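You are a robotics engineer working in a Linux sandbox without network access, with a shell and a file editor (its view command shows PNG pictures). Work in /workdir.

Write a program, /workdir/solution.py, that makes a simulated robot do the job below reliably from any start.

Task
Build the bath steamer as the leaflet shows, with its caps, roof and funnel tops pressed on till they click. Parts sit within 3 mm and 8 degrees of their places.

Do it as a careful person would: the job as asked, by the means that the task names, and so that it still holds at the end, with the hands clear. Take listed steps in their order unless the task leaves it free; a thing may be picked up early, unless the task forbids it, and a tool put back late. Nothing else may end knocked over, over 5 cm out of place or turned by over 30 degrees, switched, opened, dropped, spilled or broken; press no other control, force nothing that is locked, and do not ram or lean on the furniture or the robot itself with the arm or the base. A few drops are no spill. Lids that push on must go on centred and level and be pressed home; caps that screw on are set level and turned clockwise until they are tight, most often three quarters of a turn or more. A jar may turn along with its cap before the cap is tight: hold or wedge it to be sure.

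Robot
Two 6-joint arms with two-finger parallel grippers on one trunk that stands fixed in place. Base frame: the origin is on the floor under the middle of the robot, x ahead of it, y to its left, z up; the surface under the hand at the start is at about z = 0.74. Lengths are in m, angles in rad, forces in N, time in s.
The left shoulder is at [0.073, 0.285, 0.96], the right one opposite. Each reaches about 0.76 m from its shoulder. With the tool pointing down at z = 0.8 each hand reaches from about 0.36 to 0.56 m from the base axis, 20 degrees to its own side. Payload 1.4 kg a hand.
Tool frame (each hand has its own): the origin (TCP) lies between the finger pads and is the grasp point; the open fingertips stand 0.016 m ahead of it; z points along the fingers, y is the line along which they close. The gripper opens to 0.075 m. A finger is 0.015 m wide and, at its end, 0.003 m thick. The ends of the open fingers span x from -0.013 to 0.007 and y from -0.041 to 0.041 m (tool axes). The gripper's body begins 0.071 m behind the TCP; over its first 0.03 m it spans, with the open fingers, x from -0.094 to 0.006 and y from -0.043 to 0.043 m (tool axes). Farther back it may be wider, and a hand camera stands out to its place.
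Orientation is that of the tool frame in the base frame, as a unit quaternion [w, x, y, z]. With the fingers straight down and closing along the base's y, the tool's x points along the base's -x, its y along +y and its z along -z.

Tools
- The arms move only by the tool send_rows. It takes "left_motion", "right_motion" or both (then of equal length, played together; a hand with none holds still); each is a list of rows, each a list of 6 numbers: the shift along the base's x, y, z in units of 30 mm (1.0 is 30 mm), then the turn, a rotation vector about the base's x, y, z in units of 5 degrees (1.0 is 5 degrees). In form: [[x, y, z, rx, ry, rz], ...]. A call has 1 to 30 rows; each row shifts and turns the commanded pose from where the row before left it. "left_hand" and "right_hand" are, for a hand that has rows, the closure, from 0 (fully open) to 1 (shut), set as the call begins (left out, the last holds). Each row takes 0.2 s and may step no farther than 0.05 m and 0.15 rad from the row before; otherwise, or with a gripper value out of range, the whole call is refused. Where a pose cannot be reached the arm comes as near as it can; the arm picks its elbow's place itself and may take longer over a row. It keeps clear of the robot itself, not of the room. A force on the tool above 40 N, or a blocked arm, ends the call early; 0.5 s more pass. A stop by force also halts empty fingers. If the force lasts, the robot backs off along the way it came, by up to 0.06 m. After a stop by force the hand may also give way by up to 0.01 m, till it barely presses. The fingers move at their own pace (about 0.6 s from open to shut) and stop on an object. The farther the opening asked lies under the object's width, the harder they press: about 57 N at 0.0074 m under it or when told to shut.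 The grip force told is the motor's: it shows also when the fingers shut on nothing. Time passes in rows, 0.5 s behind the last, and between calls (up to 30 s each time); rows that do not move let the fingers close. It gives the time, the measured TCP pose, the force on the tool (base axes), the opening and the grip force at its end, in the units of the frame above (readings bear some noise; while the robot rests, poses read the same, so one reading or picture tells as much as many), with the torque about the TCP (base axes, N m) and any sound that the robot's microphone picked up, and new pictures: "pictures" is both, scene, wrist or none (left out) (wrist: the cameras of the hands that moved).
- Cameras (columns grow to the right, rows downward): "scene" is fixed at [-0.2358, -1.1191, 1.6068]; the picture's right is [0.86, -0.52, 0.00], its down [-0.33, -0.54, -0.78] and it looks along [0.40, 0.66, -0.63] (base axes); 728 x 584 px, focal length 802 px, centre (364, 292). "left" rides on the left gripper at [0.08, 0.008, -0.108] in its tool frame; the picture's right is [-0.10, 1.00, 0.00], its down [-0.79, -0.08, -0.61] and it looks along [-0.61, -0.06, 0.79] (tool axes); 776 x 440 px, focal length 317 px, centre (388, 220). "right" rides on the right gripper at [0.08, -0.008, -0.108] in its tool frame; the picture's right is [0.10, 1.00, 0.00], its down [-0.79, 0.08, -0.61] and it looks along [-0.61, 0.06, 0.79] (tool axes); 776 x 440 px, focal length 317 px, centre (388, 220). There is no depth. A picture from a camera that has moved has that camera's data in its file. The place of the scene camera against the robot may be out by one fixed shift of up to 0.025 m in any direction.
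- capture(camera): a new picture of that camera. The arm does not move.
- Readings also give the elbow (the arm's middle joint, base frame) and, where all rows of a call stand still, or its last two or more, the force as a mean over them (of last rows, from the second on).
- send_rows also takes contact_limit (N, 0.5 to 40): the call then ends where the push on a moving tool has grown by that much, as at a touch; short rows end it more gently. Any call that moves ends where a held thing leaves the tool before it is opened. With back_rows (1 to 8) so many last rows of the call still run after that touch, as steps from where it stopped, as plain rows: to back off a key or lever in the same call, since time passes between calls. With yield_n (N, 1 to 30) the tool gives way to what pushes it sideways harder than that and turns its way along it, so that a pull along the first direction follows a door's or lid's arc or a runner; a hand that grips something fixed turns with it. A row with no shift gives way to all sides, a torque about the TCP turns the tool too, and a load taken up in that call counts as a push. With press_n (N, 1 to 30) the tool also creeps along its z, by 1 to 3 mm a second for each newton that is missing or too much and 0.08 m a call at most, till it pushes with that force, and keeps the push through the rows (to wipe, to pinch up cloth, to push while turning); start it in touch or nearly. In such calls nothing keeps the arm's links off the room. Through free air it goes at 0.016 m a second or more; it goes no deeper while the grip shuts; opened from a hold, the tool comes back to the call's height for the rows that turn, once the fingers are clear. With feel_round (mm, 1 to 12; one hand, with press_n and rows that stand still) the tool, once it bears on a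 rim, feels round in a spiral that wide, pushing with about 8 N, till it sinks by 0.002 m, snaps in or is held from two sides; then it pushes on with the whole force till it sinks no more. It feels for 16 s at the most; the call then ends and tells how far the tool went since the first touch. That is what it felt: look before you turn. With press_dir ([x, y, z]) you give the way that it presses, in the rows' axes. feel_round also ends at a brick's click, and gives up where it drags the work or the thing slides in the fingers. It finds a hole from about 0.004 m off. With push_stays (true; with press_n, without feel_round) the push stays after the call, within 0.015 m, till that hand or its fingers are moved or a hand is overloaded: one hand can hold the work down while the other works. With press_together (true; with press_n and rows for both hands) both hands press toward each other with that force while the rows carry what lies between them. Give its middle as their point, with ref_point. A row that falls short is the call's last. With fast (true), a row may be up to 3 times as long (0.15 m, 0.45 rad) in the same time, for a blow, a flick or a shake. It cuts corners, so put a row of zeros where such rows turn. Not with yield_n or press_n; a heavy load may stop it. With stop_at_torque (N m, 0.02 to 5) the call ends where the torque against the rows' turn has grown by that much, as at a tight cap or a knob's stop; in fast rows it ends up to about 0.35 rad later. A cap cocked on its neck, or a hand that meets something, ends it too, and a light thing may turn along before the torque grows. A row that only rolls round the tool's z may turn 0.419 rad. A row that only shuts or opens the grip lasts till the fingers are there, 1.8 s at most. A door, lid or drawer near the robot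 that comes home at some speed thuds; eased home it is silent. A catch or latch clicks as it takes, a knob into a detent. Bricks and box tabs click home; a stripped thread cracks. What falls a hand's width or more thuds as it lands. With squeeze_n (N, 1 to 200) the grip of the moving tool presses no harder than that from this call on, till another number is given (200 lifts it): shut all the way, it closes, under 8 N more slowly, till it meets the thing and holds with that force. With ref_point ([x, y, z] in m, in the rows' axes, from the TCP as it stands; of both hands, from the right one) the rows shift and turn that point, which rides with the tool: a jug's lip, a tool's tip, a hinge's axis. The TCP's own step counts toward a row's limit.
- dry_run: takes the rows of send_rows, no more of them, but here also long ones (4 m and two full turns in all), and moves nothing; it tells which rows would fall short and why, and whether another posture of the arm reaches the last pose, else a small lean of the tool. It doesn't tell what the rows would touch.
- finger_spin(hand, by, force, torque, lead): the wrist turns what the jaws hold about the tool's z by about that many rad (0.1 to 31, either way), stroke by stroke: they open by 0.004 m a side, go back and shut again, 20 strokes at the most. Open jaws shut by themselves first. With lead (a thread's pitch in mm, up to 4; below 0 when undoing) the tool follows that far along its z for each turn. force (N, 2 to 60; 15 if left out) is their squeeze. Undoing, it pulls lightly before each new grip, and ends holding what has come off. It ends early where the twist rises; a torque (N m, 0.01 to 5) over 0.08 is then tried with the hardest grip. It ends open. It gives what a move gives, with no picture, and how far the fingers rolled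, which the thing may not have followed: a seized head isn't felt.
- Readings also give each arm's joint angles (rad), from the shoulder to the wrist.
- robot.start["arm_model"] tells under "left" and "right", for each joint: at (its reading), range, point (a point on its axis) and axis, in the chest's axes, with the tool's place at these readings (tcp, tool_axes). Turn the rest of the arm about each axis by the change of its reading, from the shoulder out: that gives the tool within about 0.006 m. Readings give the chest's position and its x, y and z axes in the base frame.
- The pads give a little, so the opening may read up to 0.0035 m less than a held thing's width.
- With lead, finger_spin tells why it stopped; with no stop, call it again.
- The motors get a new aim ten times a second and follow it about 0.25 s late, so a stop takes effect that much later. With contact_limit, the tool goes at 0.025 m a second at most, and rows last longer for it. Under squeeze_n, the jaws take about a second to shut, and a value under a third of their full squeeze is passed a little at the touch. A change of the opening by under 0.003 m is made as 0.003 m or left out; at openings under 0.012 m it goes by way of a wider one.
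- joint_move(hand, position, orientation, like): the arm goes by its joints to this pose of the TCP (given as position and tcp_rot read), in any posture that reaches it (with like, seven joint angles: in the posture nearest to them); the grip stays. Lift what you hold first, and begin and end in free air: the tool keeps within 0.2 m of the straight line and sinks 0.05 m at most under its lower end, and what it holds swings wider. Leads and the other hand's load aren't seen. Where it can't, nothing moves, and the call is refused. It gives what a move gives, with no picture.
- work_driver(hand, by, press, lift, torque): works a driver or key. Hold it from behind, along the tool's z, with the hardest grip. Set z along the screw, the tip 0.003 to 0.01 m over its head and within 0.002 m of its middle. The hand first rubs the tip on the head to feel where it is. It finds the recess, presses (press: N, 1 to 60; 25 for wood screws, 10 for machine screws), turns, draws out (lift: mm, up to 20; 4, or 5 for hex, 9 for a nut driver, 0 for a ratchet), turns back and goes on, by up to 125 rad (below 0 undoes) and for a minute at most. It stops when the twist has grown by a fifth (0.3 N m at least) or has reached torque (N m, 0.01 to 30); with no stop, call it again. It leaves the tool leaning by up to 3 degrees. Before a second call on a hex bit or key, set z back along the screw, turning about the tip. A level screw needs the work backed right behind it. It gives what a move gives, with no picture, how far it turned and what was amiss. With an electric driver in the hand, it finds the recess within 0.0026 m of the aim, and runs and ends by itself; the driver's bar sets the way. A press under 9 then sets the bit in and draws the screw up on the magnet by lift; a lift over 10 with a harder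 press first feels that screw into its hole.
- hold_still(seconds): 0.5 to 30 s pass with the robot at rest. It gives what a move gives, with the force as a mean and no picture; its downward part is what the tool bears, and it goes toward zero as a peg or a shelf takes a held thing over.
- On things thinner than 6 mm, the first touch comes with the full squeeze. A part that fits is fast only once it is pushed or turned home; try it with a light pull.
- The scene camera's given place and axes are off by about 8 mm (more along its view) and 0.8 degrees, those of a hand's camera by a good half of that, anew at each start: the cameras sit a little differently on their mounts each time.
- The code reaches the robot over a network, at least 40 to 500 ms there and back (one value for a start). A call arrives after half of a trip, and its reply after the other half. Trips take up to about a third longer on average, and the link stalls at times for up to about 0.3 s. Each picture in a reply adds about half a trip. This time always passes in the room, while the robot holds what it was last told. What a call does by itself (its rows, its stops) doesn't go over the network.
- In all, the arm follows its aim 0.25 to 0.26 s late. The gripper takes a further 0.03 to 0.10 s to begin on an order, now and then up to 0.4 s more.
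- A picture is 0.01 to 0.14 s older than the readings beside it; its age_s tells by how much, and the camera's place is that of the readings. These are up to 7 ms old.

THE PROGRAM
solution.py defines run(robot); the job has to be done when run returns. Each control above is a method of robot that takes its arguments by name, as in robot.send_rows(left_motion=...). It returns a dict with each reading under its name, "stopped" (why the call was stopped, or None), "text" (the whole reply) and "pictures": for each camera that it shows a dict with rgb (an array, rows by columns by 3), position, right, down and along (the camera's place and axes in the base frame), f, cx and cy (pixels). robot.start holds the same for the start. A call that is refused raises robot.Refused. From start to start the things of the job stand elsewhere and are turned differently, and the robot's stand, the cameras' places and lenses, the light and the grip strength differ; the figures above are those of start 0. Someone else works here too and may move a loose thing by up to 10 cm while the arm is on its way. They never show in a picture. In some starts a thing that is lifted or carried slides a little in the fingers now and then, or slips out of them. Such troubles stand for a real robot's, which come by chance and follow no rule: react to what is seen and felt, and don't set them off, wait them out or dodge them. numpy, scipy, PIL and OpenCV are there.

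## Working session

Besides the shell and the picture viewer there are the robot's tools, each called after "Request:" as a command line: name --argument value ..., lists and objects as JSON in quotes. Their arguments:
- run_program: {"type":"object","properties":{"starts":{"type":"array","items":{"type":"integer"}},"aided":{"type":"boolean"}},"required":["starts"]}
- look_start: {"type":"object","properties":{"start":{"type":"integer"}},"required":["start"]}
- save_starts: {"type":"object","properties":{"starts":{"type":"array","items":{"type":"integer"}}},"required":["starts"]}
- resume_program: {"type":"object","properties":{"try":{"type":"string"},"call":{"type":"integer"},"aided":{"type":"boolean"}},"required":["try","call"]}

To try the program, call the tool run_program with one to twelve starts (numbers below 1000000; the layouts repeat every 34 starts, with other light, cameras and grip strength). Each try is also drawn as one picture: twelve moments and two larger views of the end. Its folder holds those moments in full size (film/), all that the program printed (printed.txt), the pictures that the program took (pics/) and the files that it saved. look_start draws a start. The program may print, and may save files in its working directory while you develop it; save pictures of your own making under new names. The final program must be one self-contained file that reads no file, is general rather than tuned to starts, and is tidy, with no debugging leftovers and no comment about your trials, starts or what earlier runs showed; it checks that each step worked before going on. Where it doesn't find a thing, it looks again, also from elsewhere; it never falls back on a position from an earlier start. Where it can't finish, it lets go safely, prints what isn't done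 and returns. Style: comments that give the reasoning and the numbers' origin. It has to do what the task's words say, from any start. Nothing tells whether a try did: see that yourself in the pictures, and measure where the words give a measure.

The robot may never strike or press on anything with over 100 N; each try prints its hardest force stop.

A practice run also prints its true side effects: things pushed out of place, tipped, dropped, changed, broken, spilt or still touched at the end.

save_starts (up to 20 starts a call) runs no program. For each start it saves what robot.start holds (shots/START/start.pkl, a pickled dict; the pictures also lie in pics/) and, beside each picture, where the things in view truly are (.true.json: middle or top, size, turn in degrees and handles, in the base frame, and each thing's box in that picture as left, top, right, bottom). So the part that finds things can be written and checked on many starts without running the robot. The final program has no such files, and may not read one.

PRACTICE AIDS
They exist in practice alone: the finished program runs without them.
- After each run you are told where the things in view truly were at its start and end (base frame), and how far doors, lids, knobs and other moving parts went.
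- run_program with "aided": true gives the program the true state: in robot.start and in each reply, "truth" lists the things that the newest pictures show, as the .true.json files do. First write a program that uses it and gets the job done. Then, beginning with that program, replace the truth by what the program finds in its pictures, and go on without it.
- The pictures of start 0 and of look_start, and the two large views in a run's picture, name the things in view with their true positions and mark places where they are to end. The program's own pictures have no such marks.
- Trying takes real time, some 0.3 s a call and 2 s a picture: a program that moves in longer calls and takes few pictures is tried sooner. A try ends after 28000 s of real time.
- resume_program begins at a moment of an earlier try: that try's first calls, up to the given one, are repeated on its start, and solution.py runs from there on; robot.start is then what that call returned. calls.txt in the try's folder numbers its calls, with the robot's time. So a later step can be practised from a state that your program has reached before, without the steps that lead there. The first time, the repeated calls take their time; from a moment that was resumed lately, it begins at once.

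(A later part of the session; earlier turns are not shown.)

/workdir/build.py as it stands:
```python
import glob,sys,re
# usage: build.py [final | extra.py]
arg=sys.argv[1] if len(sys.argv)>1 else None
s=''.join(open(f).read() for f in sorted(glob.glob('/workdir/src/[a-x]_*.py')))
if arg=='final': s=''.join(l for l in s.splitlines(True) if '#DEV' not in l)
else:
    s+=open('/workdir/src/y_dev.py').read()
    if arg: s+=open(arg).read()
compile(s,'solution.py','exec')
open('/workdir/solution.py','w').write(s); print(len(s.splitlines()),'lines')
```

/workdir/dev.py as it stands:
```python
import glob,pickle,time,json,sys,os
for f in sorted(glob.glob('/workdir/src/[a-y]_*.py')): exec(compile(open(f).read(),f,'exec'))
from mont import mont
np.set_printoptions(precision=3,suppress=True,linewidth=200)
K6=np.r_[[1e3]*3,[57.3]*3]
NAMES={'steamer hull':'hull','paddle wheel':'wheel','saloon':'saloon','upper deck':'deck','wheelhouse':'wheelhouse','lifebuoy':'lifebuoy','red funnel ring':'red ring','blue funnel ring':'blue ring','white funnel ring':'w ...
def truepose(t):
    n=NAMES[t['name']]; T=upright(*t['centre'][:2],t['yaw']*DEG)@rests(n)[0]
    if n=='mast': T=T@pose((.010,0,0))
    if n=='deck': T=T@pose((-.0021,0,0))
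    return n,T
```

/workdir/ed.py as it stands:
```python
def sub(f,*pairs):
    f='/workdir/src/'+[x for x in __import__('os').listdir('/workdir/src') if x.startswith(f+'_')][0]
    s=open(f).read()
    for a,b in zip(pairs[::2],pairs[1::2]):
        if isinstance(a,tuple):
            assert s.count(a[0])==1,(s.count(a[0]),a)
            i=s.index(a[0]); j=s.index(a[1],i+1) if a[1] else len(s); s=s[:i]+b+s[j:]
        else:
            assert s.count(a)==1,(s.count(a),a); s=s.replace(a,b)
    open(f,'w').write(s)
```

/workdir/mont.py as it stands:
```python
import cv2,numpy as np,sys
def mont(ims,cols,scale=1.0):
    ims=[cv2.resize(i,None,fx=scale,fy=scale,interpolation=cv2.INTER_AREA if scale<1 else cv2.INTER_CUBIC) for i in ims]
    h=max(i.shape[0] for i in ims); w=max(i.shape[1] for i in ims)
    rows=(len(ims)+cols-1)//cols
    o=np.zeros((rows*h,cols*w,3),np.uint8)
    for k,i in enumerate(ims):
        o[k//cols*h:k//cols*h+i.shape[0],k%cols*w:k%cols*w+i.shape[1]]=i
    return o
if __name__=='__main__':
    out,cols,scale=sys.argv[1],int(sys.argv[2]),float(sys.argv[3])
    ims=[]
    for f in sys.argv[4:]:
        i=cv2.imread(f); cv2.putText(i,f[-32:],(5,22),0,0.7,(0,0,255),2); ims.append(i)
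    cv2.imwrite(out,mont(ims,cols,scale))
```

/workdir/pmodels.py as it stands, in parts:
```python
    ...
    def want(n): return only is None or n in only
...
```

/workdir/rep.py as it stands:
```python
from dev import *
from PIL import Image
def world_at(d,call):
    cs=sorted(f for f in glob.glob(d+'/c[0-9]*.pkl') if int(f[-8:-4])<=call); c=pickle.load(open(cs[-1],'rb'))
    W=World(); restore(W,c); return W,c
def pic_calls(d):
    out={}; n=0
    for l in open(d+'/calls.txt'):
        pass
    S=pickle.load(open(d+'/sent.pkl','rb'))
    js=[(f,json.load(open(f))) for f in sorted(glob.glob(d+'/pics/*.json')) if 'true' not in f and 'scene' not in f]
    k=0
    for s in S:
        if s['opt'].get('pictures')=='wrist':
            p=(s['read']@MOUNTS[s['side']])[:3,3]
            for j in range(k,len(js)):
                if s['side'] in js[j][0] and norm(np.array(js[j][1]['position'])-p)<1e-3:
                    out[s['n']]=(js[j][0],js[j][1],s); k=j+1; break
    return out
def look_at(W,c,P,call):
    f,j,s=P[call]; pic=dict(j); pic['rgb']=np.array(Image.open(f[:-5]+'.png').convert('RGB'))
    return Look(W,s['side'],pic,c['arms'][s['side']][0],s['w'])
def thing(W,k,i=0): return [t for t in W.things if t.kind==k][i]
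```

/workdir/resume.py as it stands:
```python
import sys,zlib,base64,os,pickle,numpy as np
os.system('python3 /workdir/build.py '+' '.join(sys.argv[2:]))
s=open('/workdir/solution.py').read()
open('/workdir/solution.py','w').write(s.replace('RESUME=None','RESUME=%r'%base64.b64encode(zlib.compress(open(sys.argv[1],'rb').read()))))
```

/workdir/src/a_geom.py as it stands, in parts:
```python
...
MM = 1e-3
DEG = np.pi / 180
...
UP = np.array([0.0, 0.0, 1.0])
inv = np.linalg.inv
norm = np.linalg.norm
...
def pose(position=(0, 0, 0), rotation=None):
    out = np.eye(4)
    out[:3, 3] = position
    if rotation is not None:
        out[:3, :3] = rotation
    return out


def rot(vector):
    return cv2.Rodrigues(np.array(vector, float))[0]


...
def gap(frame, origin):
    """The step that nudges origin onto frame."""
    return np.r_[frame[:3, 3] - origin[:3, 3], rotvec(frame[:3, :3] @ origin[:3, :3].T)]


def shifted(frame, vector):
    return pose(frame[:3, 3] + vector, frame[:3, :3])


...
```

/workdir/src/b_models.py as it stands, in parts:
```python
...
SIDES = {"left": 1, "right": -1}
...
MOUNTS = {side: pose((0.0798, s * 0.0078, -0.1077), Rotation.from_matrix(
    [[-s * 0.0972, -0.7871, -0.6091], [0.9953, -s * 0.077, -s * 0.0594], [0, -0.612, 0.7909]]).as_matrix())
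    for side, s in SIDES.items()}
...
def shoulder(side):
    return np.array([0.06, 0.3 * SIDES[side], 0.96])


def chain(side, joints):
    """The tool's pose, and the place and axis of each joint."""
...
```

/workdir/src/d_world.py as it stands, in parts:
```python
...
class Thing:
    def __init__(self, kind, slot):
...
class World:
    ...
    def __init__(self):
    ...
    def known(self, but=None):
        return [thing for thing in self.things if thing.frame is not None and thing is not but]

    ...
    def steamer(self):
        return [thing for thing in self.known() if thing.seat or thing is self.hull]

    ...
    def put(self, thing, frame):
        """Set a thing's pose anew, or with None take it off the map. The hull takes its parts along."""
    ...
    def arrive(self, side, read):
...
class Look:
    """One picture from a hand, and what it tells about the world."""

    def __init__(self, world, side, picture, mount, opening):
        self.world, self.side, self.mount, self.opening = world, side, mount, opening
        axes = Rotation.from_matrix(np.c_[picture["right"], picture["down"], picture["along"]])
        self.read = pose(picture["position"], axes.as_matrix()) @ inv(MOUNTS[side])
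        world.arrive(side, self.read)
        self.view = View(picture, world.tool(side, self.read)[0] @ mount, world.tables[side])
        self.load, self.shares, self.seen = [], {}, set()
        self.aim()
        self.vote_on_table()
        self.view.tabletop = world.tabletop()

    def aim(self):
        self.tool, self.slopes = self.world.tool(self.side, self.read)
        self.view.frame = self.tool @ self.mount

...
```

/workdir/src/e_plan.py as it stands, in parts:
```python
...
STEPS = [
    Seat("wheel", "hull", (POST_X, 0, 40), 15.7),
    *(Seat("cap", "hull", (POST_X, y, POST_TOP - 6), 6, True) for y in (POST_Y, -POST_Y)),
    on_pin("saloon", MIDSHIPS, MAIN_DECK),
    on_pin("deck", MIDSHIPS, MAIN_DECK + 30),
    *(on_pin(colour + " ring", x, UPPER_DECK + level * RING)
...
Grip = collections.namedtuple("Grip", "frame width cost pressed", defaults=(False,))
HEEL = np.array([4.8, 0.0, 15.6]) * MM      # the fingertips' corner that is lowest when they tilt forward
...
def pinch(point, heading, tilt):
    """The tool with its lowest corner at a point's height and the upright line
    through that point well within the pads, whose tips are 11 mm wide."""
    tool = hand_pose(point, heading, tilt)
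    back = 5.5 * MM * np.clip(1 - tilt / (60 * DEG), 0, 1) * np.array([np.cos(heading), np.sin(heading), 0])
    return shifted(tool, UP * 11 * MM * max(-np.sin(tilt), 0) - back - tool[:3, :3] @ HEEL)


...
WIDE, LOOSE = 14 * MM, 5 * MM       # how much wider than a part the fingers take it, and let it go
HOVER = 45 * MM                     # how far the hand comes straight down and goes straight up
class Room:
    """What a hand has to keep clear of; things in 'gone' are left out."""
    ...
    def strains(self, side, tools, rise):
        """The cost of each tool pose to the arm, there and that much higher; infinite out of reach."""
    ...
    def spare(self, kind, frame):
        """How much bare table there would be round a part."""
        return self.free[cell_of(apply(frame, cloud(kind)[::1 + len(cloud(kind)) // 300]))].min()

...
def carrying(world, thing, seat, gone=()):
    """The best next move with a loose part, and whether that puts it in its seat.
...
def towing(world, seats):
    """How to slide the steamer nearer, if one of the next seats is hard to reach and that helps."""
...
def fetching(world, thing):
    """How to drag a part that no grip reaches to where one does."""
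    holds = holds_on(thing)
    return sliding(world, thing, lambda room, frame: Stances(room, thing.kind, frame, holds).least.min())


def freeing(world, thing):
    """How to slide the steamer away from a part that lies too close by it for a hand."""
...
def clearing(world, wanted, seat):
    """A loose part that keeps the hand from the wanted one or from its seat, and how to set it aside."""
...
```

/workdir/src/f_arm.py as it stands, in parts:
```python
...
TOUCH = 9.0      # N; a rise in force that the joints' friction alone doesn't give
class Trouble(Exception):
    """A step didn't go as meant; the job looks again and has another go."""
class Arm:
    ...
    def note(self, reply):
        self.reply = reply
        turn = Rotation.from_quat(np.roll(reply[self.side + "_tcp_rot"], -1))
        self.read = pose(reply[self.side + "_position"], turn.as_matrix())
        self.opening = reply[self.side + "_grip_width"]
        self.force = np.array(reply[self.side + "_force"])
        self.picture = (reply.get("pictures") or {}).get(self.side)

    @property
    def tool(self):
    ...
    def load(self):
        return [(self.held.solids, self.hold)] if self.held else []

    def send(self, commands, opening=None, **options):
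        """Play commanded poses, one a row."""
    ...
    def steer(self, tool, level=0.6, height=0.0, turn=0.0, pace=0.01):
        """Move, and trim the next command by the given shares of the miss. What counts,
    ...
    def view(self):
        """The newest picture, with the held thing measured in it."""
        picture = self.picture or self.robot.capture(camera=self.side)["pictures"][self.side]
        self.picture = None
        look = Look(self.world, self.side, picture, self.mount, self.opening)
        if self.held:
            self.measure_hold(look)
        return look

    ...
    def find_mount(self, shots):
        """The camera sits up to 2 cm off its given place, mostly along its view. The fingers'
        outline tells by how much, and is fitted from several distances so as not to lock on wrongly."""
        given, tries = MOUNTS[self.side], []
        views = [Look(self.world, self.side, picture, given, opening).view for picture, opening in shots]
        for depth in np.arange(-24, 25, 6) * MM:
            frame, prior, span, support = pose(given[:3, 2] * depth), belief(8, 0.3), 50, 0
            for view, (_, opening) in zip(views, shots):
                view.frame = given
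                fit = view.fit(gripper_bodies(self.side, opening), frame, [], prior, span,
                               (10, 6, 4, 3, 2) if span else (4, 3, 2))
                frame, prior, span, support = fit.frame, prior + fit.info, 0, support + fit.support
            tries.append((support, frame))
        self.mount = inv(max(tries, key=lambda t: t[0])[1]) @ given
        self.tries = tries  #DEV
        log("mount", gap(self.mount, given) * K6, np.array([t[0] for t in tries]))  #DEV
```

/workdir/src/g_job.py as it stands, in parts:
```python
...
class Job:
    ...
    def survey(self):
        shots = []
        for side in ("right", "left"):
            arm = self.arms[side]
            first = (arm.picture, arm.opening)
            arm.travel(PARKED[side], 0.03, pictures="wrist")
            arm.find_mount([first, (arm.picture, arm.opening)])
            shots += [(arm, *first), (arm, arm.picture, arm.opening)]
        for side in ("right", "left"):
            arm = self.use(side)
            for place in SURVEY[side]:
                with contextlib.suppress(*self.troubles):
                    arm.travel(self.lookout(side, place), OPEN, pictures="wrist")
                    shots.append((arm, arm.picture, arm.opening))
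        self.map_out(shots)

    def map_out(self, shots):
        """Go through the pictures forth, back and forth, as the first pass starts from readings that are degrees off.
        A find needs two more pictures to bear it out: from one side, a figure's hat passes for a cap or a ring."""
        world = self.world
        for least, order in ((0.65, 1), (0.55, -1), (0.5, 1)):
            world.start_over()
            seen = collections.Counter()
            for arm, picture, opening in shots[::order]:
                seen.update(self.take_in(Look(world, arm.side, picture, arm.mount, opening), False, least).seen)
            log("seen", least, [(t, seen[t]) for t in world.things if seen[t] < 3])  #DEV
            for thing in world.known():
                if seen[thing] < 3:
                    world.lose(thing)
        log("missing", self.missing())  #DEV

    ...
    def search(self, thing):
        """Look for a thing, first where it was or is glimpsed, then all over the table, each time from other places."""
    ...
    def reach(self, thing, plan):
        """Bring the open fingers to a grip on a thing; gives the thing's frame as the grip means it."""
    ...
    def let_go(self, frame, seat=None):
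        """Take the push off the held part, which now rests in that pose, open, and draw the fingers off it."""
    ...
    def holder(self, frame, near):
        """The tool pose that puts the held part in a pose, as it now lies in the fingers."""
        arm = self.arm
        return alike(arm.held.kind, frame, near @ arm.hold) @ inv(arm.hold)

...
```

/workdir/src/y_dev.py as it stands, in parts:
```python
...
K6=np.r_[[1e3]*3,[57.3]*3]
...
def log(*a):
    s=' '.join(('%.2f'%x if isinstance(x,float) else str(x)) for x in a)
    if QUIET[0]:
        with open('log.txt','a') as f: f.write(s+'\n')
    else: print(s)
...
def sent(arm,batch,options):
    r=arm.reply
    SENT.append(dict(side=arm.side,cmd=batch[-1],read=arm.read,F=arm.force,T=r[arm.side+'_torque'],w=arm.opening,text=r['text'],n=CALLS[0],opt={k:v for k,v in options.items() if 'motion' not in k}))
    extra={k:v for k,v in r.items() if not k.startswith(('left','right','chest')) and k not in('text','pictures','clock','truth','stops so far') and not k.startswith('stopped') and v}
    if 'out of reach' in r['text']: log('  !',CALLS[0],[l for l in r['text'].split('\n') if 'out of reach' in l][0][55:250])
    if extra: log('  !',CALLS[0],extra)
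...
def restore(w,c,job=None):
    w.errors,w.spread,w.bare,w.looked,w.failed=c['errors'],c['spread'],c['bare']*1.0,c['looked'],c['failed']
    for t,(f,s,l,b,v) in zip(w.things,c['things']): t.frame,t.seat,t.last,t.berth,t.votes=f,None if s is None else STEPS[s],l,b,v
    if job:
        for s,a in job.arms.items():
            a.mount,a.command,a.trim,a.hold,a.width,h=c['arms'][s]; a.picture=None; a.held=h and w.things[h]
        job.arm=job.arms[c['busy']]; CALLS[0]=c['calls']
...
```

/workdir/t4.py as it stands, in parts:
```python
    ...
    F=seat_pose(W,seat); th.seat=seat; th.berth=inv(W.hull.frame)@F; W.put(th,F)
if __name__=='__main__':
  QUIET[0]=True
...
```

```bash
cd /workdir && cat > t46.py <<'E'
from rep import *
np.set_printoptions(precision=2)
def cam(j): return pose(j['position'],Rotation.from_matrix(np.c_[j['right'],j['down'],j['along']]).as_matrix())
d='runs/'+sys.argv[1]; S=[s for s in pickle.load(open(d+'/sent.pkl','rb')) if s['opt'].get('pictures')=='wrist']
js=[(f,json.load(open(f))) for f in sorted(glob.glob(d+'/pics/*.json')) if 'true' not in f and 'right' in f]
for s in [s for s in S if s['side']=='right'][::5]:
    g,j=min(((gap(inv(s['read'])@cam(j),MOUNTS['right'])*K6,j) for f,j in js),key=lambda g:norm((g[0]-[3,0,3,0,0,0])*[1,1,1,8,8,8]))
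    print(s['n'],g,round(np.arctan2(-s['read'][2,0],-s['read'][2,2])/DEG),j['f'])
print('starts')
out=[]
for n in sorted(map(int,os.listdir('shots'))):
    s=pickle.load(open(f'shots/{n}/start.pkl','rb'))
    for side in SIDES:
        read=pose(s[side+'_position'],Rotation.from_quat(np.roll(s[side+'_tcp_rot'],-1)).as_matrix())
        out.append((n,side,gap(inv(read)@cam(s['pictures'][side]),MOUNTS[side])*K6,s['pictures'][side]['f']))
for o in sorted(out,key=lambda o:-norm(o[2][:3]))[:12]: print(*o)
print(np.percentile([norm(o[2][:3]) for o in out],[25,50,75,90,95]))
E
python3 t46.py 034_start208; grep mount runs/034_start208/log.txt
```

```text
1 [ 2.88 -0.15  2.83  0.06  0.04 -0.06] 0 316.8
7 [ 3.07 -0.03  2.91  0.03  0.03 -0.14] 22 316.8
12 [ 2.86 -0.32  2.85 -0.02  0.02 -0.12] 0 316.8
116 [ 3.52 -0.56  2.71 -0.11 -0.   -0.14] 28 316.8
156 [ 3.37 -0.5   2.76  0.06 -0.02 -0.07] -2 316.8
181 [ 3.24 -0.45  2.95 -0.01  0.07 -0.1 ] 10 316.8
226 [ 3.22 -0.    2.74  0.01  0.01 -0.02] 9 316.8
248 [ 3.03 -0.23  2.96  0.05  0.03  0.03] 7 316.8
266 [ 3.14 -0.73  3.06 -0.08 -0.06 -0.07] 6 316.8
288 [ 3.28  0.01  2.71  0.06  0.05 -0.01] 17 316.8
314 [ 3.21  0.02  2.74  0.01 -0.04 -0.07] 15 316.8
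335 [ 3.15 -0.66  3.   -0.07 -0.05 -0.07] 15 316.8
367 [ 3.12 -0.08  3.14 -0.07  0.03 -0.09] 23 316.8
390 [ 3.09 -0.29  2.8  -0.   -0.   -0.1 ] 0 316.8
415 [ 3.49 -0.72  2.51  0.01  0.04 -0.11] -4 316.8
450 [ 3.43 -0.42  2.99 -0.03  0.04  0.02] -1 316.8
473 [ 3.11 -0.32  3.2   0.   -0.04 -0.08] -1 316.8
499 [ 3.28 -0.13  2.89 -0.02  0.04 -0.08] 9 316.8
518 [ 3.32  0.28  3.07  0.08 -0.11 -0.04] 8 316.8
541 [ 3.12 -0.61  2.93  0.03 -0.05 -0.01] 0 316.8
568 [ 2.83 -1.06  2.74 -0.05  0.06 -0.06] 1 316.8
576 [ 3.02 -0.6   3.32 -0.02  0.01 -0.11] 8 316.8
602 [ 3.04 -0.49  3.11 -0.08  0.01 -0.07] 6 316.8
607 [ 2.88 -0.46  2.62 -0.    0.05 -0.1 ] 0 316.8
632 [ 2.99 -0.42  2.61  0.02  0.08 -0.13] 2 316.8
644 [ 2.93 -0.49  2.88 -0.03  0.03 -0.08] -9 316.8
664 [ 2.99 -0.59  3.02 -0.01  0.01 -0.05] -12 316.8
679 [ 3.37 -0.28  2.85 -0.01 -0.08 -0.13] 2 316.8
starts
16 right [-2.5   0.27  3.06  0.02  0.05 -0.02] 316.8
10 right [-0.83 -0.11  2.    0.11  0.02 -0.08] 316.8
32 right [ 1.41 -0.14  1.62  0.06  0.05 -0.13] 316.8
17 right [ 1.13  0.02  1.43  0.06  0.04 -0.01] 316.8
177 left [-1.32  0.48  0.27  0.11  0.05  0.01] 316.8
111 left [ 0.63  0.01 -0.87  0.04 -0.01  0.02] 316.8
150 left [-0.71  0.71 -0.34  0.   -0.03  0.12] 316.8
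117 left [ 0.07  0.58 -0.84  0.02 -0.03  0.05] 316.8
163 left [-0.41  0.78 -0.48 -0.05  0.16  0.06] 316.8
2 left [-0.85 -0.14 -0.47  0.08  0.11 -0.05] 316.8
10 left [ 0.45 -0.65 -0.56 -0.08  0.08 -0.03] 316.8
147 left [-0.72 -0.38 -0.44 -0.05  0.15  0.05] 316.8
[0.44 0.57 0.73 0.87 0.92]
mount [-6.1  2.7 -1.6 -0.   0.   0.1] [-85.3 191.1 192.1 192.1 192.  192.    8.1 -31.2 -30.6]
mount [ 2.4 -0.7  2.4 -0.4 -0.1  0.2] [-76.3 -74.8 186.8 186.9 187.  186.8  11.3   0.1 -27.2]
```

```bash
cd /workdir && cat > t47.py <<'E'
from rep import *
import re
np.set_printoptions(precision=2)
for n in (16,10,32,17,15,11,0):
    s=pickle.load(open(f'shots/{n}/start.pkl','rb'))
    for side in ('right',):
        read=pose(s[side+'_position'],Rotation.from_quat(np.roll(s[side+'_tcp_rot'],-1)).as_matrix())
        q=np.delete(s[side+'_joint angles'],2); T=chain(side,q)[0]
        print(n,side,gap(inv(T)@read,pose())*K6)
for a in ('034_start208','033_start92','034_start96'):
    S=pickle.load(open(f'runs/{a}/sent.pkl','rb'))
    G=[]
    for s in S:
        if s['side']=='right':
            m=re.search(r'right_joint angles: \[(.*?)\]',s['text'])
            q=np.delete([float(x) for x in m.group(1).split(',')],2); G.append(gap(inv(chain('right',q)[0])@s['read'],pose())*K6)
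    print(a,np.median(G,0),np.std(G,0))
E
python3 t47.py
```

```text
16 right [ 0.18 -0.04  0.05 -0.01  0.03  0.  ]
10 right [ 0.17  0.07  0.15 -0.11  0.06  0.17]
32 right [ 0.25 -0.03 -0.01 -0.1   0.01  0.17]
17 right [-0.02 -0.19 -0.58 -0.08 -0.09 -0.11]
15 right [ 0.14 -0.1   0.53  0.01  0.06 -0.06]
11 right [-0.26 -0.16 -0.32 -0.07 -0.18 -0.06]
0 right [-0.26  0.   -0.22 -0.02 -0.07  0.06]
034_start208 [ 0.   -0.    0.   -0.   -0.    0.01] [0.27 0.27 0.28 0.07 0.06 0.06]
033_start92 [ 0.    0.01 -0.01 -0.    0.   -0.  ] [0.32 0.29 0.29 0.07 0.06 0.06]
034_start96 [ 0.    0.    0.01  0.01  0.   -0.  ] [0.29 0.29 0.28 0.07 0.07 0.06]
```

```bash
cd /workdir && cat > t47.py <<'E'
from rep import *
import re
np.set_printoptions(precision=3)
def cam(j): return pose(j['position'],Rotation.from_matrix(np.c_[j['right'],j['down'],j['along']]).as_matrix())
for a in ('034_start96','033_start89'):
    A,B,C=[],[],[]
    for n,(f,j,s) in pic_calls('runs/'+a).items():
        if s['side']=='right':
            m=re.search(r'right_joint angles: \[(.*?)\]',s['text'])
            q=np.delete([float(x) for x in m.group(1).split(',')],2); J,R,K=chain('right',q)[0],s['read'],cam(j)@inv(MOUNTS['right'])
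            A.append(gap(J,R)*K6);B.append(gap(J,K)*K6);C.append(gap(R,K)*K6)
    A,B,C=(np.var(x,0) for x in (A,B,C))
    print('joints',np.sqrt(abs(A+B-C)/2),'\nread',np.sqrt(abs(A+C-B)/2),'\ncam',np.sqrt(abs(B+C-A)/2))
E
python3 t47.py
```

```text
joints [0.251 0.262 0.276 0.041 0.051 0.045] 
read [0.095 0.069 0.148 0.044 0.042 0.041] 
cam [0.162 0.174 0.025 0.013 0.01  0.011]
joints [0.247 0.277 0.288 0.036 0.061 0.049] 
read [0.119 0.064 0.104 0.051 0.045 0.046] 
cam [0.09  0.156 0.133 0.008 0.011 0.004]
```

```bash
cd /workdir && cat > /tmp/e3.py <<'E'
from ed import sub
sub('d',
('''    def __init__(self, world, side, picture, mount, opening):''','''        world.arrive(side'''),
'''    def __init__(self, world, side, shot, mount):
        self.world, self.side, self.mount = world, side, mount
        picture, self.read, self.opening = shot
''')
sub('f',
'''        self.picture = (reply.get("pictures") or {}).get(self.side)
''','''        picture = (reply.get("pictures") or {}).get(self.side)
        self.shot = picture and (picture, self.read, self.opening)
''',
('''        picture = self.picture or self.robot.capture(''','''        if self.held:
            self.measure_hold'''),'''        if not self.shot:
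            self.send([self.command], pictures="wrist")
        look, self.shot = Look(self.world, self.side, self.shot, self.mount), None
''',
('''        given, tries = MOUNTS[self.side], []''','''        for depth in'''),
'''        picture, read, _ = shots[0]
        axes = Rotation.from_matrix(np.c_[picture["right"], picture["down"], picture["along"]])
        given, tries = inv(read) @ pose(picture["position"], axes.as_matrix()), []
        views = [Look(self.world, self.side, shot, given).view for shot in shots]
''',
'for view, (_, opening) in zip(views, shots):','for view, (_, _, opening) in zip(views, shots):')
sub('g',
'first = (arm.picture, arm.opening)','first = arm.shot',
'arm.find_mount([first, (arm.picture, arm.opening)])','arm.find_mount([first, arm.shot])',
'shots += [(arm, *first), (arm, arm.picture, arm.opening)]','shots += [(arm, first), (arm, arm.shot)]',
'shots.append((arm, arm.picture, arm.opening))','shots.append((arm, arm.shot))',
'for arm, picture, opening in shots[::order]:','for arm, shot in shots[::order]:',
'Look(world, arm.side, picture, arm.mount, opening)','Look(world, arm.side, shot, arm.mount)')
sub('y','a.picture=None','a.shot=None')
s=open('/workdir/rep.py').read()
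s=s.replace("Look(W,s['side'],pic,c['arms'][s['side']][0],s['w'])","Look(W,s['side'],(pic,s['read'],s['w']),c['arms'][s['side']][0])").replace('-p)<1e-3','-p)<6e-3')
open('/workdir/rep.py','w').write(s)
E
PYTHONPATH=/workdir python3 /tmp/e3.py; grep -n "\.picture\b" src/*.py x_*.py resume.py; cat > t48.py <<'E'
# set-downs: z miss sequence before opening at table level
from rep import *
np.set_printoptions(precision=1)
k=0
for d in sorted(glob.glob('runs/03[234]_*')):
    S=pickle.load(open(d+'/sent.pkl','rb'))
    L=open(d+'/log.txt').read().split('\n')
    calls=[int(l.split('call ')[1].split()[0]) for l in L if ' False call ' in l and 'None' not in l]
    for c in calls:
        T=[s for s in S if s['n']>c]
        hs=[i for i,s in enumerate(T) if s['opt'].get(s['side']+'_hand')==1.0]
        if not hs: continue
        op=[i for i,s in enumerate(T) if i>hs[0] and s['side']+'_hand' in s['opt']][0]
        seq=T[hs[0]+2:op-1][-5:]
        print(d[9:],c,np.array([(s['read'][2,3]-seq[0]['read'][2,3])*1e3 for s in seq]),np.array([(s['cmd'][2,3]-seq[0]['cmd'][2,3])*1e3 for s in seq]),np.array([s['F'][2] for s in seq]))
E
python3 t48.py | head -50
```

```text
start41 407 [  0.   -7.6 -10.3 -10.6 -11. ] [  0.   -7.3 -10.3 -12.3 -14.3] [-0.6  1.3  3.1  3.1  5.4]
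start41 409 [  0.   -7.6 -10.3 -10.6 -11. ] [  0.   -7.3 -10.3 -12.3 -14.3] [-0.6  1.3  3.1  3.1  5.4]
start57 572 [  0.   -6.2  -9.4 -10.2 -10.5] [  0.  -7. -10. -12. -14.] [1.  0.9 1.9 5.4 6.9]
start73 35 [  0.   -8.2 -11.5 -12.2 -12.5] [  0.   -8.1 -11.1 -13.1 -15.1] [ 0.  -0.2  0.7  5.9  7.8]
start73 160 [  0.   -6.6 -12.7 -15.9 -16.5] [  0.   -6.3 -13.3 -16.3 -18.3] [-0.1  0.2 -0.6  1.3  9.8]
start77 97 [  0.   -7.  -10.7 -11.8 -12.3] [  0.   -7.8 -10.8 -12.8 -14.8] [-0.6 -0.3  0.7  5.8  4.8]
start77 148 [  0.   -7.3  -9.7 -11.4 -11.9] [  0.   -7.5 -10.5 -12.5 -14.5] [-0.2  0.3  1.5  4.7  8. ]
start78 20 [  0.   -7.5 -10.1 -11.9 -12.3] [  0.   -7.7 -10.7 -12.7 -14.7] [0.5 1.  0.7 3.1 6.4]
start78 88 [  0.  -10.4 -17.3 -20.7 -21.1] [  0.  -10.4 -17.9 -20.9 -22.9] [-0.3 -0.1  1.6  0.3  3.6]
start78 132 [  0.   -7.3 -10.1 -10.9 -11.3] [  0.   -7.1 -10.1 -12.1 -14.1] [0.1 0.1 0.6 2.  6.6]
start78 174 [  0.   -8.4 -10.7 -12.5 -12.9] [  0.  -8. -11. -13. -15.] [0.9 0.1 0.5 2.4 4.1]
start78 461 [  0.  -11.2 -19.4 -22.2 -22.8] [  0.  -11.2 -19.2 -22.2 -24.2] [1.8 0.1 0.4 0.5 2.6]
start78 534 [  0.  -12.3 -20.  -22.8 -24. ] [  0.  -10.6 -18.6 -21.6 -23.6] [ 0.3  0.3  0.7 -0.1  1.1]
start80 76 [  0.  -10.2 -17.8 -20.6 -20.6] [  0.   -9.  -16.4 -19.4 -21.4] [0.4 1.7 1.4 3.2 5.2]
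start83 93 [  0.   -8.2 -11.  -12.3 -12.5] [  0.   -7.8 -10.8 -12.8 -14.8] [ 0.1 -0.3  0.1  2.7  8.3]
start84 115 [  0.   -9.  -12.2 -13.2 -13.9] [  0.   -8.4 -11.4 -13.3 -15.3] [ 0.2  0.8  1.1  3.7 14.6]
start87 137 [  0.   -7.8 -10.4 -11.9 -12.2] [  0.   -7.7 -10.7 -12.7 -14.7] [-0.2  0.   0.8  8.5 12.2]
start87 389 [  0.   -7.8 -11.4 -12.3 -12.9] [  0.   -8.2 -11.2 -13.2 -15.2] [1.  0.9 1.2 3.  5.3]
start89 120 [  0.   -7.  -11.  -11.2 -11.7] [  0.   -7.6 -10.6 -12.6 -14.6] [0.5 0.5 0.8 2.7 5.1]
start89 179 [  0.   -8.4 -11.3 -12.  -12.7] [  0.   -7.8 -10.7 -12.7 -14.7] [ 0.   0.9 -0.1  2.9  6.8]
start89 433 [  0.   -6.8  -9.8 -11.1 -11.5] [  0.   -7.5 -10.5 -12.5 -14.5] [0.  1.4 1.8 4.4 6.4]
start89 476 [  0.  -11.1 -18.  -21.  -22.2] [  0.  -10.1 -17.8 -20.8 -22.8] [0.6 0.9 0.1 0.4 3.9]
start90 468 [  0.  -10.7 -16.3 -20.1 -20.6] [  0.  -10.9 -17.8 -20.8 -22.8] [0.2 0.6 0.9 1.6 8.2]
start91 106 [  0.   -8.2 -11.1 -12.1 -12.4] [  0.  -8. -11. -13. -15.] [ 0.1 -0.2  0.5  0.5  6.6]
start91 582 [  0.  -11.2 -18.  -21.2 -21.6] [  0.  -10.8 -18.3 -21.3 -23.3] [0.6 1.  0.1 2.4 5.9]
start92 135 [  0.   -7.7 -11.2 -13.1 -13.5] [  0.   -8.4 -11.4 -13.4 -15.4] [0.2 0.1 1.3 3.1 6.1]
start93 20 [  0.   -7.6 -10.7 -12.5 -13. ] [  0.   -8.  -11.  -12.9 -14.9] [0.9 1.  1.1 2.3 5.9]
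start93 107 [  0.   -8.3 -10.8 -12.2 -12.5] [  0.   -7.7 -10.7 -12.7 -14.7] [-0.2  0.1  0.7  5.3 10.1]
start93 149 [  0.   -7.6 -11.1 -11.6 -12.4] [  0.   -7.9 -10.9 -12.9 -14.9] [0.  1.8 1.4 2.5 8.9]
start93 561 [  0.   -9.5 -16.9 -19.  -19.3] [  0.  -10.  -17.2 -20.2 -22.2] [0.9 1.1 0.  2.  5.3]
start94 20 [  0.  -12.6 -20.9 -23.4 -23.9] [  0.  -10.  -18.1 -21.1 -23.1] [0.9 0.5 0.4 3.1 6.1]
start94 59 [  0.   -6.7 -10.5 -10.9 -11. ] [  0.   -7.4 -10.4 -12.4 -14.4] [0.7 0.7 0.9 4.  9. ]
start94 105 [  0.   -9.2 -11.8 -12.3 -13. ] [  0.   -8.1 -11.1 -13.1 -15.1] [0.6 0.  4.5 3.  7.2]
start94 150 [ 0.  -6.1 -7.9 -9.  -9.7] [  0.   -5.8  -8.8 -10.8 -12.8] [-0.4 -1.   0.8 -0.4  3.6]
start94 195 [  0.   -6.2  -9.5 -10.2 -10.4] [  0.   -6.4  -9.4 -11.4 -13.4] [-0.1  0.5  0.2  3.4  7.9]
start94 523 [ 0.  -5.7 -7.8 -9.1 -9.5] [  0.   -6.3  -9.3 -11.3 -13.3] [0.6 0.6 1.5 3.1 5.4]
start95 92 [  0.   -8.2  -9.9 -10.4 -11. ] [  0.   -7.2 -10.2 -12.1 -14.1] [ 0.1 -0.3  0.7  7.6  9.7]
start203 42 [ 0.  -3.  -5.  -6.5 -8.5] [ 0. -3. -5. -7. -9.] [ 0.7  1.3 -0.4  1.2 -0.4]
start204 120 [  0.   -8.  -10.8 -11.7 -12.2] [  0.   -7.8 -10.8 -12.8 -14.8] [-0.2  0.3 -0.7  4.1 12.4]
start206 43 [  0.  -10.8 -17.6 -20.9 -22. ] [  0.  -10.2 -18.  -21.  -23. ] [1.1 0.  0.6 0.6 4.3]
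start206 85 [  0.  -11.3 -18.6 -21.3 -21.7] [  0.  -10.6 -17.9 -20.9 -22.9] [1.  1.4 1.1 1.  1.7]
start207 94 [  0.   -5.8  -9.2 -10.6 -11.2] [  0.   -7.3 -10.3 -12.3 -14.3] [-2.3  0.4  0.6  1.2  3.4]
start212 122 [  0.   -7.6 -11.3 -13.2 -13.7] [  0.   -8.1 -11.1 -13.1 -15.1] [1.1 0.4 0.4 1.2 7.7]
start97 20 [  0.   -7.4  -9.4 -11.6 -11.8] [  0.  -7. -10. -12. -14.] [0.4 0.1 0.4 2.5 4.6]
start97 118 [  0.   -8.1 -10.2 -11.8 -11.9] [  0.   -7.3 -10.3 -12.3 -14.3] [0.3 0.7 2.2 3.5 6.8]
start97 166 [  0.   -8.8 -16.7 -18.3 -18.8] [  0.  -10.  -17.9 -20.9 -22.9] [0.2 0.2 0.4 3.  8.4]
start97 559 [  0.  -12.6 -18.3 -20.5 -21. ] [  0.  -12.2 -18.2 -21.2 -23.2] [0.8 1.4 1.1 0.  1.7]
start99 499 [  0.  -13.4 -20.4 -23.4 -24.2] [  0.  -11.8 -19.5 -22.5 -24.5] [0.  0.7 1.3 0.1 2.4]
```

```bash
cd /workdir && cat > /tmp/e4.py <<'E'
from ed import sub
sub('g',('''        for height in (10, 3, 0, -2, -4, -6):''','''    def put_by'''),'''        for height in (10, 3, 0, -2, -4, -6, -8):
            miss = arm.steer(shifted(self.holder(frame, plan.place), UP * height * MM), 0.5, 0.6 * (height > 5))
            # Friction alone keeps the hand up to 2 mm behind its aim.
            if (miss[2] > 3 * MM and height < 0) or (miss[2] > 2 * MM and arm.force[2] > idle + TOUCH):
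                return self.let_go(frame)
        raise Trouble(f"no table is felt under the {arm.held}")

''')
E
PYTHONPATH=/workdir python3 /tmp/e4.py; cat t4.py | head -12; cat > t49.py <<'E'
# Monte Carlo: part or hull moved; is there a way on?
from rep import *
def chainplan(W,seats,verbose=False):
    seat=seats[0]; acts=[]
    for k in range(8):
        p=towing(W,seats)
        if p.cost<np.inf: acts.append('tow'); W.put(W.hull,p.place@inv(p.grip.frame)); continue
        parts=[t for t in W.known() if t.kind==seat.kind and not t.seat and t is W.want]
        p,dr,th=min(((*carrying(W,t,seat),t) for t in parts),key=lambda o:o[0].cost)
        if p.cost<np.inf:
            acts.append(('direct' if dr else 'relay')+'%.0f'%p.cost)
            if dr: return True,acts
            th.frame=p.place@inv(p.grip.frame); continue
        o,p=clearing(W,th,seat)
        if o: acts.append('clear'); o.frame=p.place@inv(p.grip.frame); continue
        p=fetching(W,th)
        if p.cost<np.inf: acts.append('fetch%.0f'%p.grip.cost); th.frame=p.place@inv(p.grip.frame); continue
        p=freeing(W,th)
        if p.cost==np.inf: return False,acts
        acts.append('free'); W.put(W.hull,p.place@inv(p.grip.frame))
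    return False,acts
def case(a,n,who,d):
    W,c=world_at('runs/'+a,n); W.failed=[]
    seats=[s for s in STEPS if not any(t.seat is s for t in W.things)]
    W.want=[t for t in W.known() if t.kind==seats[0].kind and not t.seat][0]
    th=W.hull if who else W.want
    grp=W.steamer() if who else [th]
    ok=Room(W,grp).spare(th.kind,shifted(th.frame,d))>=.012 and min(norm((th.frame[:3,3]+d-shoulder(s))[:2]) for s in SIDES)<.73
    W.put(th,shifted(th.frame,d))
    return ok,W,seats
if __name__=='__main__':
    import dev; dev.QUIET[0]=True
    rng=np.random.default_rng(int(sys.argv[1])); t0=time.time()
    cs=[f for f in glob.glob('runs/03[234]_*/c[0-9]*.pkl') if '203' not in f]
    while time.time()-t0<float(sys.argv[2]):
        f=rng.choice(cs); a,n=f.split('/')[1],int(f[-8:-4]); r,an=rng.uniform(.05,.1),rng.uniform(0,7); d=np.round([r*np.cos(an),r*np.sin(an),0],3); who=int(rng.random()<.15)
        try: ok,W,seats=case(a,n,who,d)
        except (IndexError,TypeError): continue
        if not ok or len(W.known())<20: continue
        t1=time.time(); at=W.want.frame[:2,3].copy(); res,acts=chainplan(W,seats)
        print('OK  ' if res else 'FAIL',a,n,who,d[0],d[1],seats[0].kind.replace(' ','_'),'%.3f %.3f r%.3f'%(*at,min(norm(at-shoulder(s)[:2]) for s in SIDES)),','.join(acts),'%.0fs'%(time.time()-t1),flush=True)
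E
export OMP_NUM_THREADS=1; (python3 t49.py 1 500 > mc1.txt & python3 t49.py 2 500 > mc2.txt; wait); cat mc1.txt mc2.txt | wc -l; grep -h -E "FAIL|fetch|free|clear" mc1.txt mc2.txt
```

```text
from dev import *
def tiltof(T): return round(np.arctan2(-T[2,0],-T[2,2])/DEG)
def mk(s):
    W=World(); tr={}
    for f in glob.glob(f'shots/{s}/pics/*.true.json'):
        for t in json.load(open(f))['things']: tr[t['name'],tuple(t['centre'])]=t
    for t in tr.values():
        if t['name'] not in NAMES: continue
        n,T=truepose(t); th=next(x for x in W.things if x.kind==n and x.frame is None); W.put(th,T)
    W.bare[:]=(CELLS[:,1]<max(.42,max(t.frame[1,3] for t in W.known())+.1))&(CELLS[:,0]>min(t.frame[0,3] for t in W.known())-.04)
    return W
f=lambda p:'%.1f%s%d/%d'%(p.cost,p.side[0],tiltof(p.pick),tiltof(p.place)) if p.cost<np.inf else 'X'
1124
FAIL 033_start91 75 0 0.06 0.039 cap 0.774 0.371 r0.718  3s
FAIL 033_start87 307 0 0.088 0.042 red_ring 0.712 -0.052 r0.697  6s
OK   033_start85 100 0 0.09 -0.004 saloon 0.660 0.146 r0.619 fetch0,direct1 2s
OK   033_start87 114 0 0.077 0.019 saloon 0.704 0.141 r0.664 fetch0,direct4 2s
OK   034_start212 95 0 0.077 0.054 saloon 0.644 0.237 r0.587 fetch0,direct3 2s
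FAIL 032_start57 70 0 0.057 0.015 cap 0.773 0.345 r0.714  4s
OK   034_start212 95 0 0.052 -0.042 saloon 0.619 0.141 r0.581 fetch0,direct2 1s
OK   033_start91 75 0 0.051 0.022 cap 0.765 0.354 r0.707 fetch6,direct1 3s
OK   033_start91 106 0 0.056 -0.025 saloon 0.624 0.239 r0.567 fetch0,direct6 1s
OK   034_start202 102 0 0.083 0.027 saloon 0.761 0.171 r0.712 fetch6,relay3,direct1 4s
OK   032_start73 135 0 0.065 0.043 saloon 0.723 0.207 r0.669 fetch0,direct4 2s
OK   033_start87 90 0 0.057 0.042 saloon 0.719 0.072 r0.697 fetch0,direct5 2s
OK   032_start41 96 0 0.081 0.011 saloon 0.667 0.148 r0.626 fetch0,relay3,direct1 2s
OK   032_start41 221 0 0.013 0.085 white_ring 0.690 -0.062 r0.674 clear,direct6 4s
OK   033_start89 92 0 -0.093 0.016 saloon 0.631 0.318 r0.571 fetch0,relay5,direct3 2s
OK   034_start97 403 0 0.057 0.024 funnel_top 0.771 -0.402 r0.718 fetch6,direct1 3s
OK   033_start94 418 0 0.081 0.026 funnel_top 0.772 -0.360 r0.714 fetch6,direct2 2s
OK   034_start97 403 0 0.04 0.072 funnel_top 0.754 -0.354 r0.696 fetch6,direct2 4s
OK   034_start97 403 0 0.042 0.039 funnel_top 0.756 -0.387 r0.701 fetch6,direct1 3s
FAIL 033_start93 264 0 0.086 0.041 white_ring 0.776 -0.356 r0.718  5s
OK   032_start57 96 0 0.058 0.017 saloon 0.715 0.234 r0.658 fetch0,direct6 1s
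FAIL 032_start78 637 1 0.063 0.037 captain 0.327 0.080 r0.346 fetch0,fetch0,fetch0,fetch0,fetch0,fetch0,fetch0,fetch0 70s
FAIL 034_start98 187 0 -0.095 -0.02 white_ring 0.134 -0.469 r0.184  5s
OK   033_start87 114 0 0.058 0.065 saloon 0.685 0.187 r0.635 fetch0,direct4 2s
```

```bash
cd /workdir && cat > /tmp/e5.py <<'E'
from ed import sub
sub('e',
'    def strains(self, side, tools, rise):\n        """The cost of each tool pose to the arm, there and that much higher; infinite out of reach."""',
'    def strains(self, side, tools, rise, pressing=False):\n        """The cost of each tool pose to the arm, there and that much higher. It is\n        infinite out of reach, and where fingers that are to grip don\'t close level."""',
'''        return np.where((room > 0.01) & (abs(tools[..., 2, 1]) < 0.12) & (abs(tilt) < 66), cost, np.inf)
''','''        level = abs(tools[..., 2, 1]) < 0.12
        return np.where((room > 0.01) & (level | pressing) & (abs(tilt) < 66), cost, np.inf)
''',
'''        self.costs = np.array([room.strains(side, self.tools, max(rise, HOVER)) for side in SIDES])
''','''        pressing = np.array([grip.pressed for grip in holds])[:, None]
        self.costs = np.array([room.strains(side, self.tools, max(rise, HOVER), pressing) for side in SIDES])
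''',
('''    return [Grip(pinch(np.array([x, 0, top + 3]) * MM, heading, tilt), width,''','''

def sliding'''),'''    holds = [Grip(pinch(np.array([x, 0, top + 3]) * MM, heading, tilt), width,
                  6 * pressed * (x != 0 or abs(np.cos(heading)) > 0.1), pressed)
             for x, width, pressed in places for heading in headings for tilt in tilts]
    # Tilted farther, the hand reaches 4 cm more, but has to be rolled to keep its camera off the table.
    rolls = [pose(HEEL, rot(UP * roll * DEG)) @ pose(-HEEL) for roll in (35, -35, 55, -55)]
    return holds + [Grip(pinch(UP * (top + 4) * MM, heading, tilt * DEG) @ roll, -WIDE, 8, True)
                    for heading in headings for tilt in (54, 60, 66) for roll in rolls]
''')
E
PYTHONPATH=/workdir python3 /tmp/e5.py; cat > t50.py <<'E'
from t49 import *
import dev; dev.QUIET[0]=True
for l in sys.stdin:
    w=l.split(); ok,W,seats=case(w[1],int(w[2]),int(w[3]),np.array([float(w[4]),float(w[5]),0])); t=time.time()
    print(*w[1:10],chainplan(W,seats),'%.0fs'%(time.time()-t),flush=True)
E
(grep -h FAIL mc1.txt mc2.txt | grep -v captain; echo X 034_start203 146 0 0 0) | python3 t50.py
```

```text
033_start91 75 0 0.06 0.039 cap 0.774 0.371 r0.718 (False, []) 4s
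033_start87 307 0 0.088 0.042 red_ring 0.712 -0.052 r0.697 (True, ['fetch8', 'direct6']) 12s
032_start57 70 0 0.057 0.015 cap 0.773 0.345 r0.714 (False, []) 3s
033_start93 264 0 0.086 0.041 white_ring 0.776 -0.356 r0.718 (True, ['fetch8', 'direct3']) 5s
034_start98 187 0 -0.095 -0.02 white_ring 0.134 -0.469 r0.184 (False, []) 4s
034_start203 146 0 0 0 (False, []) 7s
```

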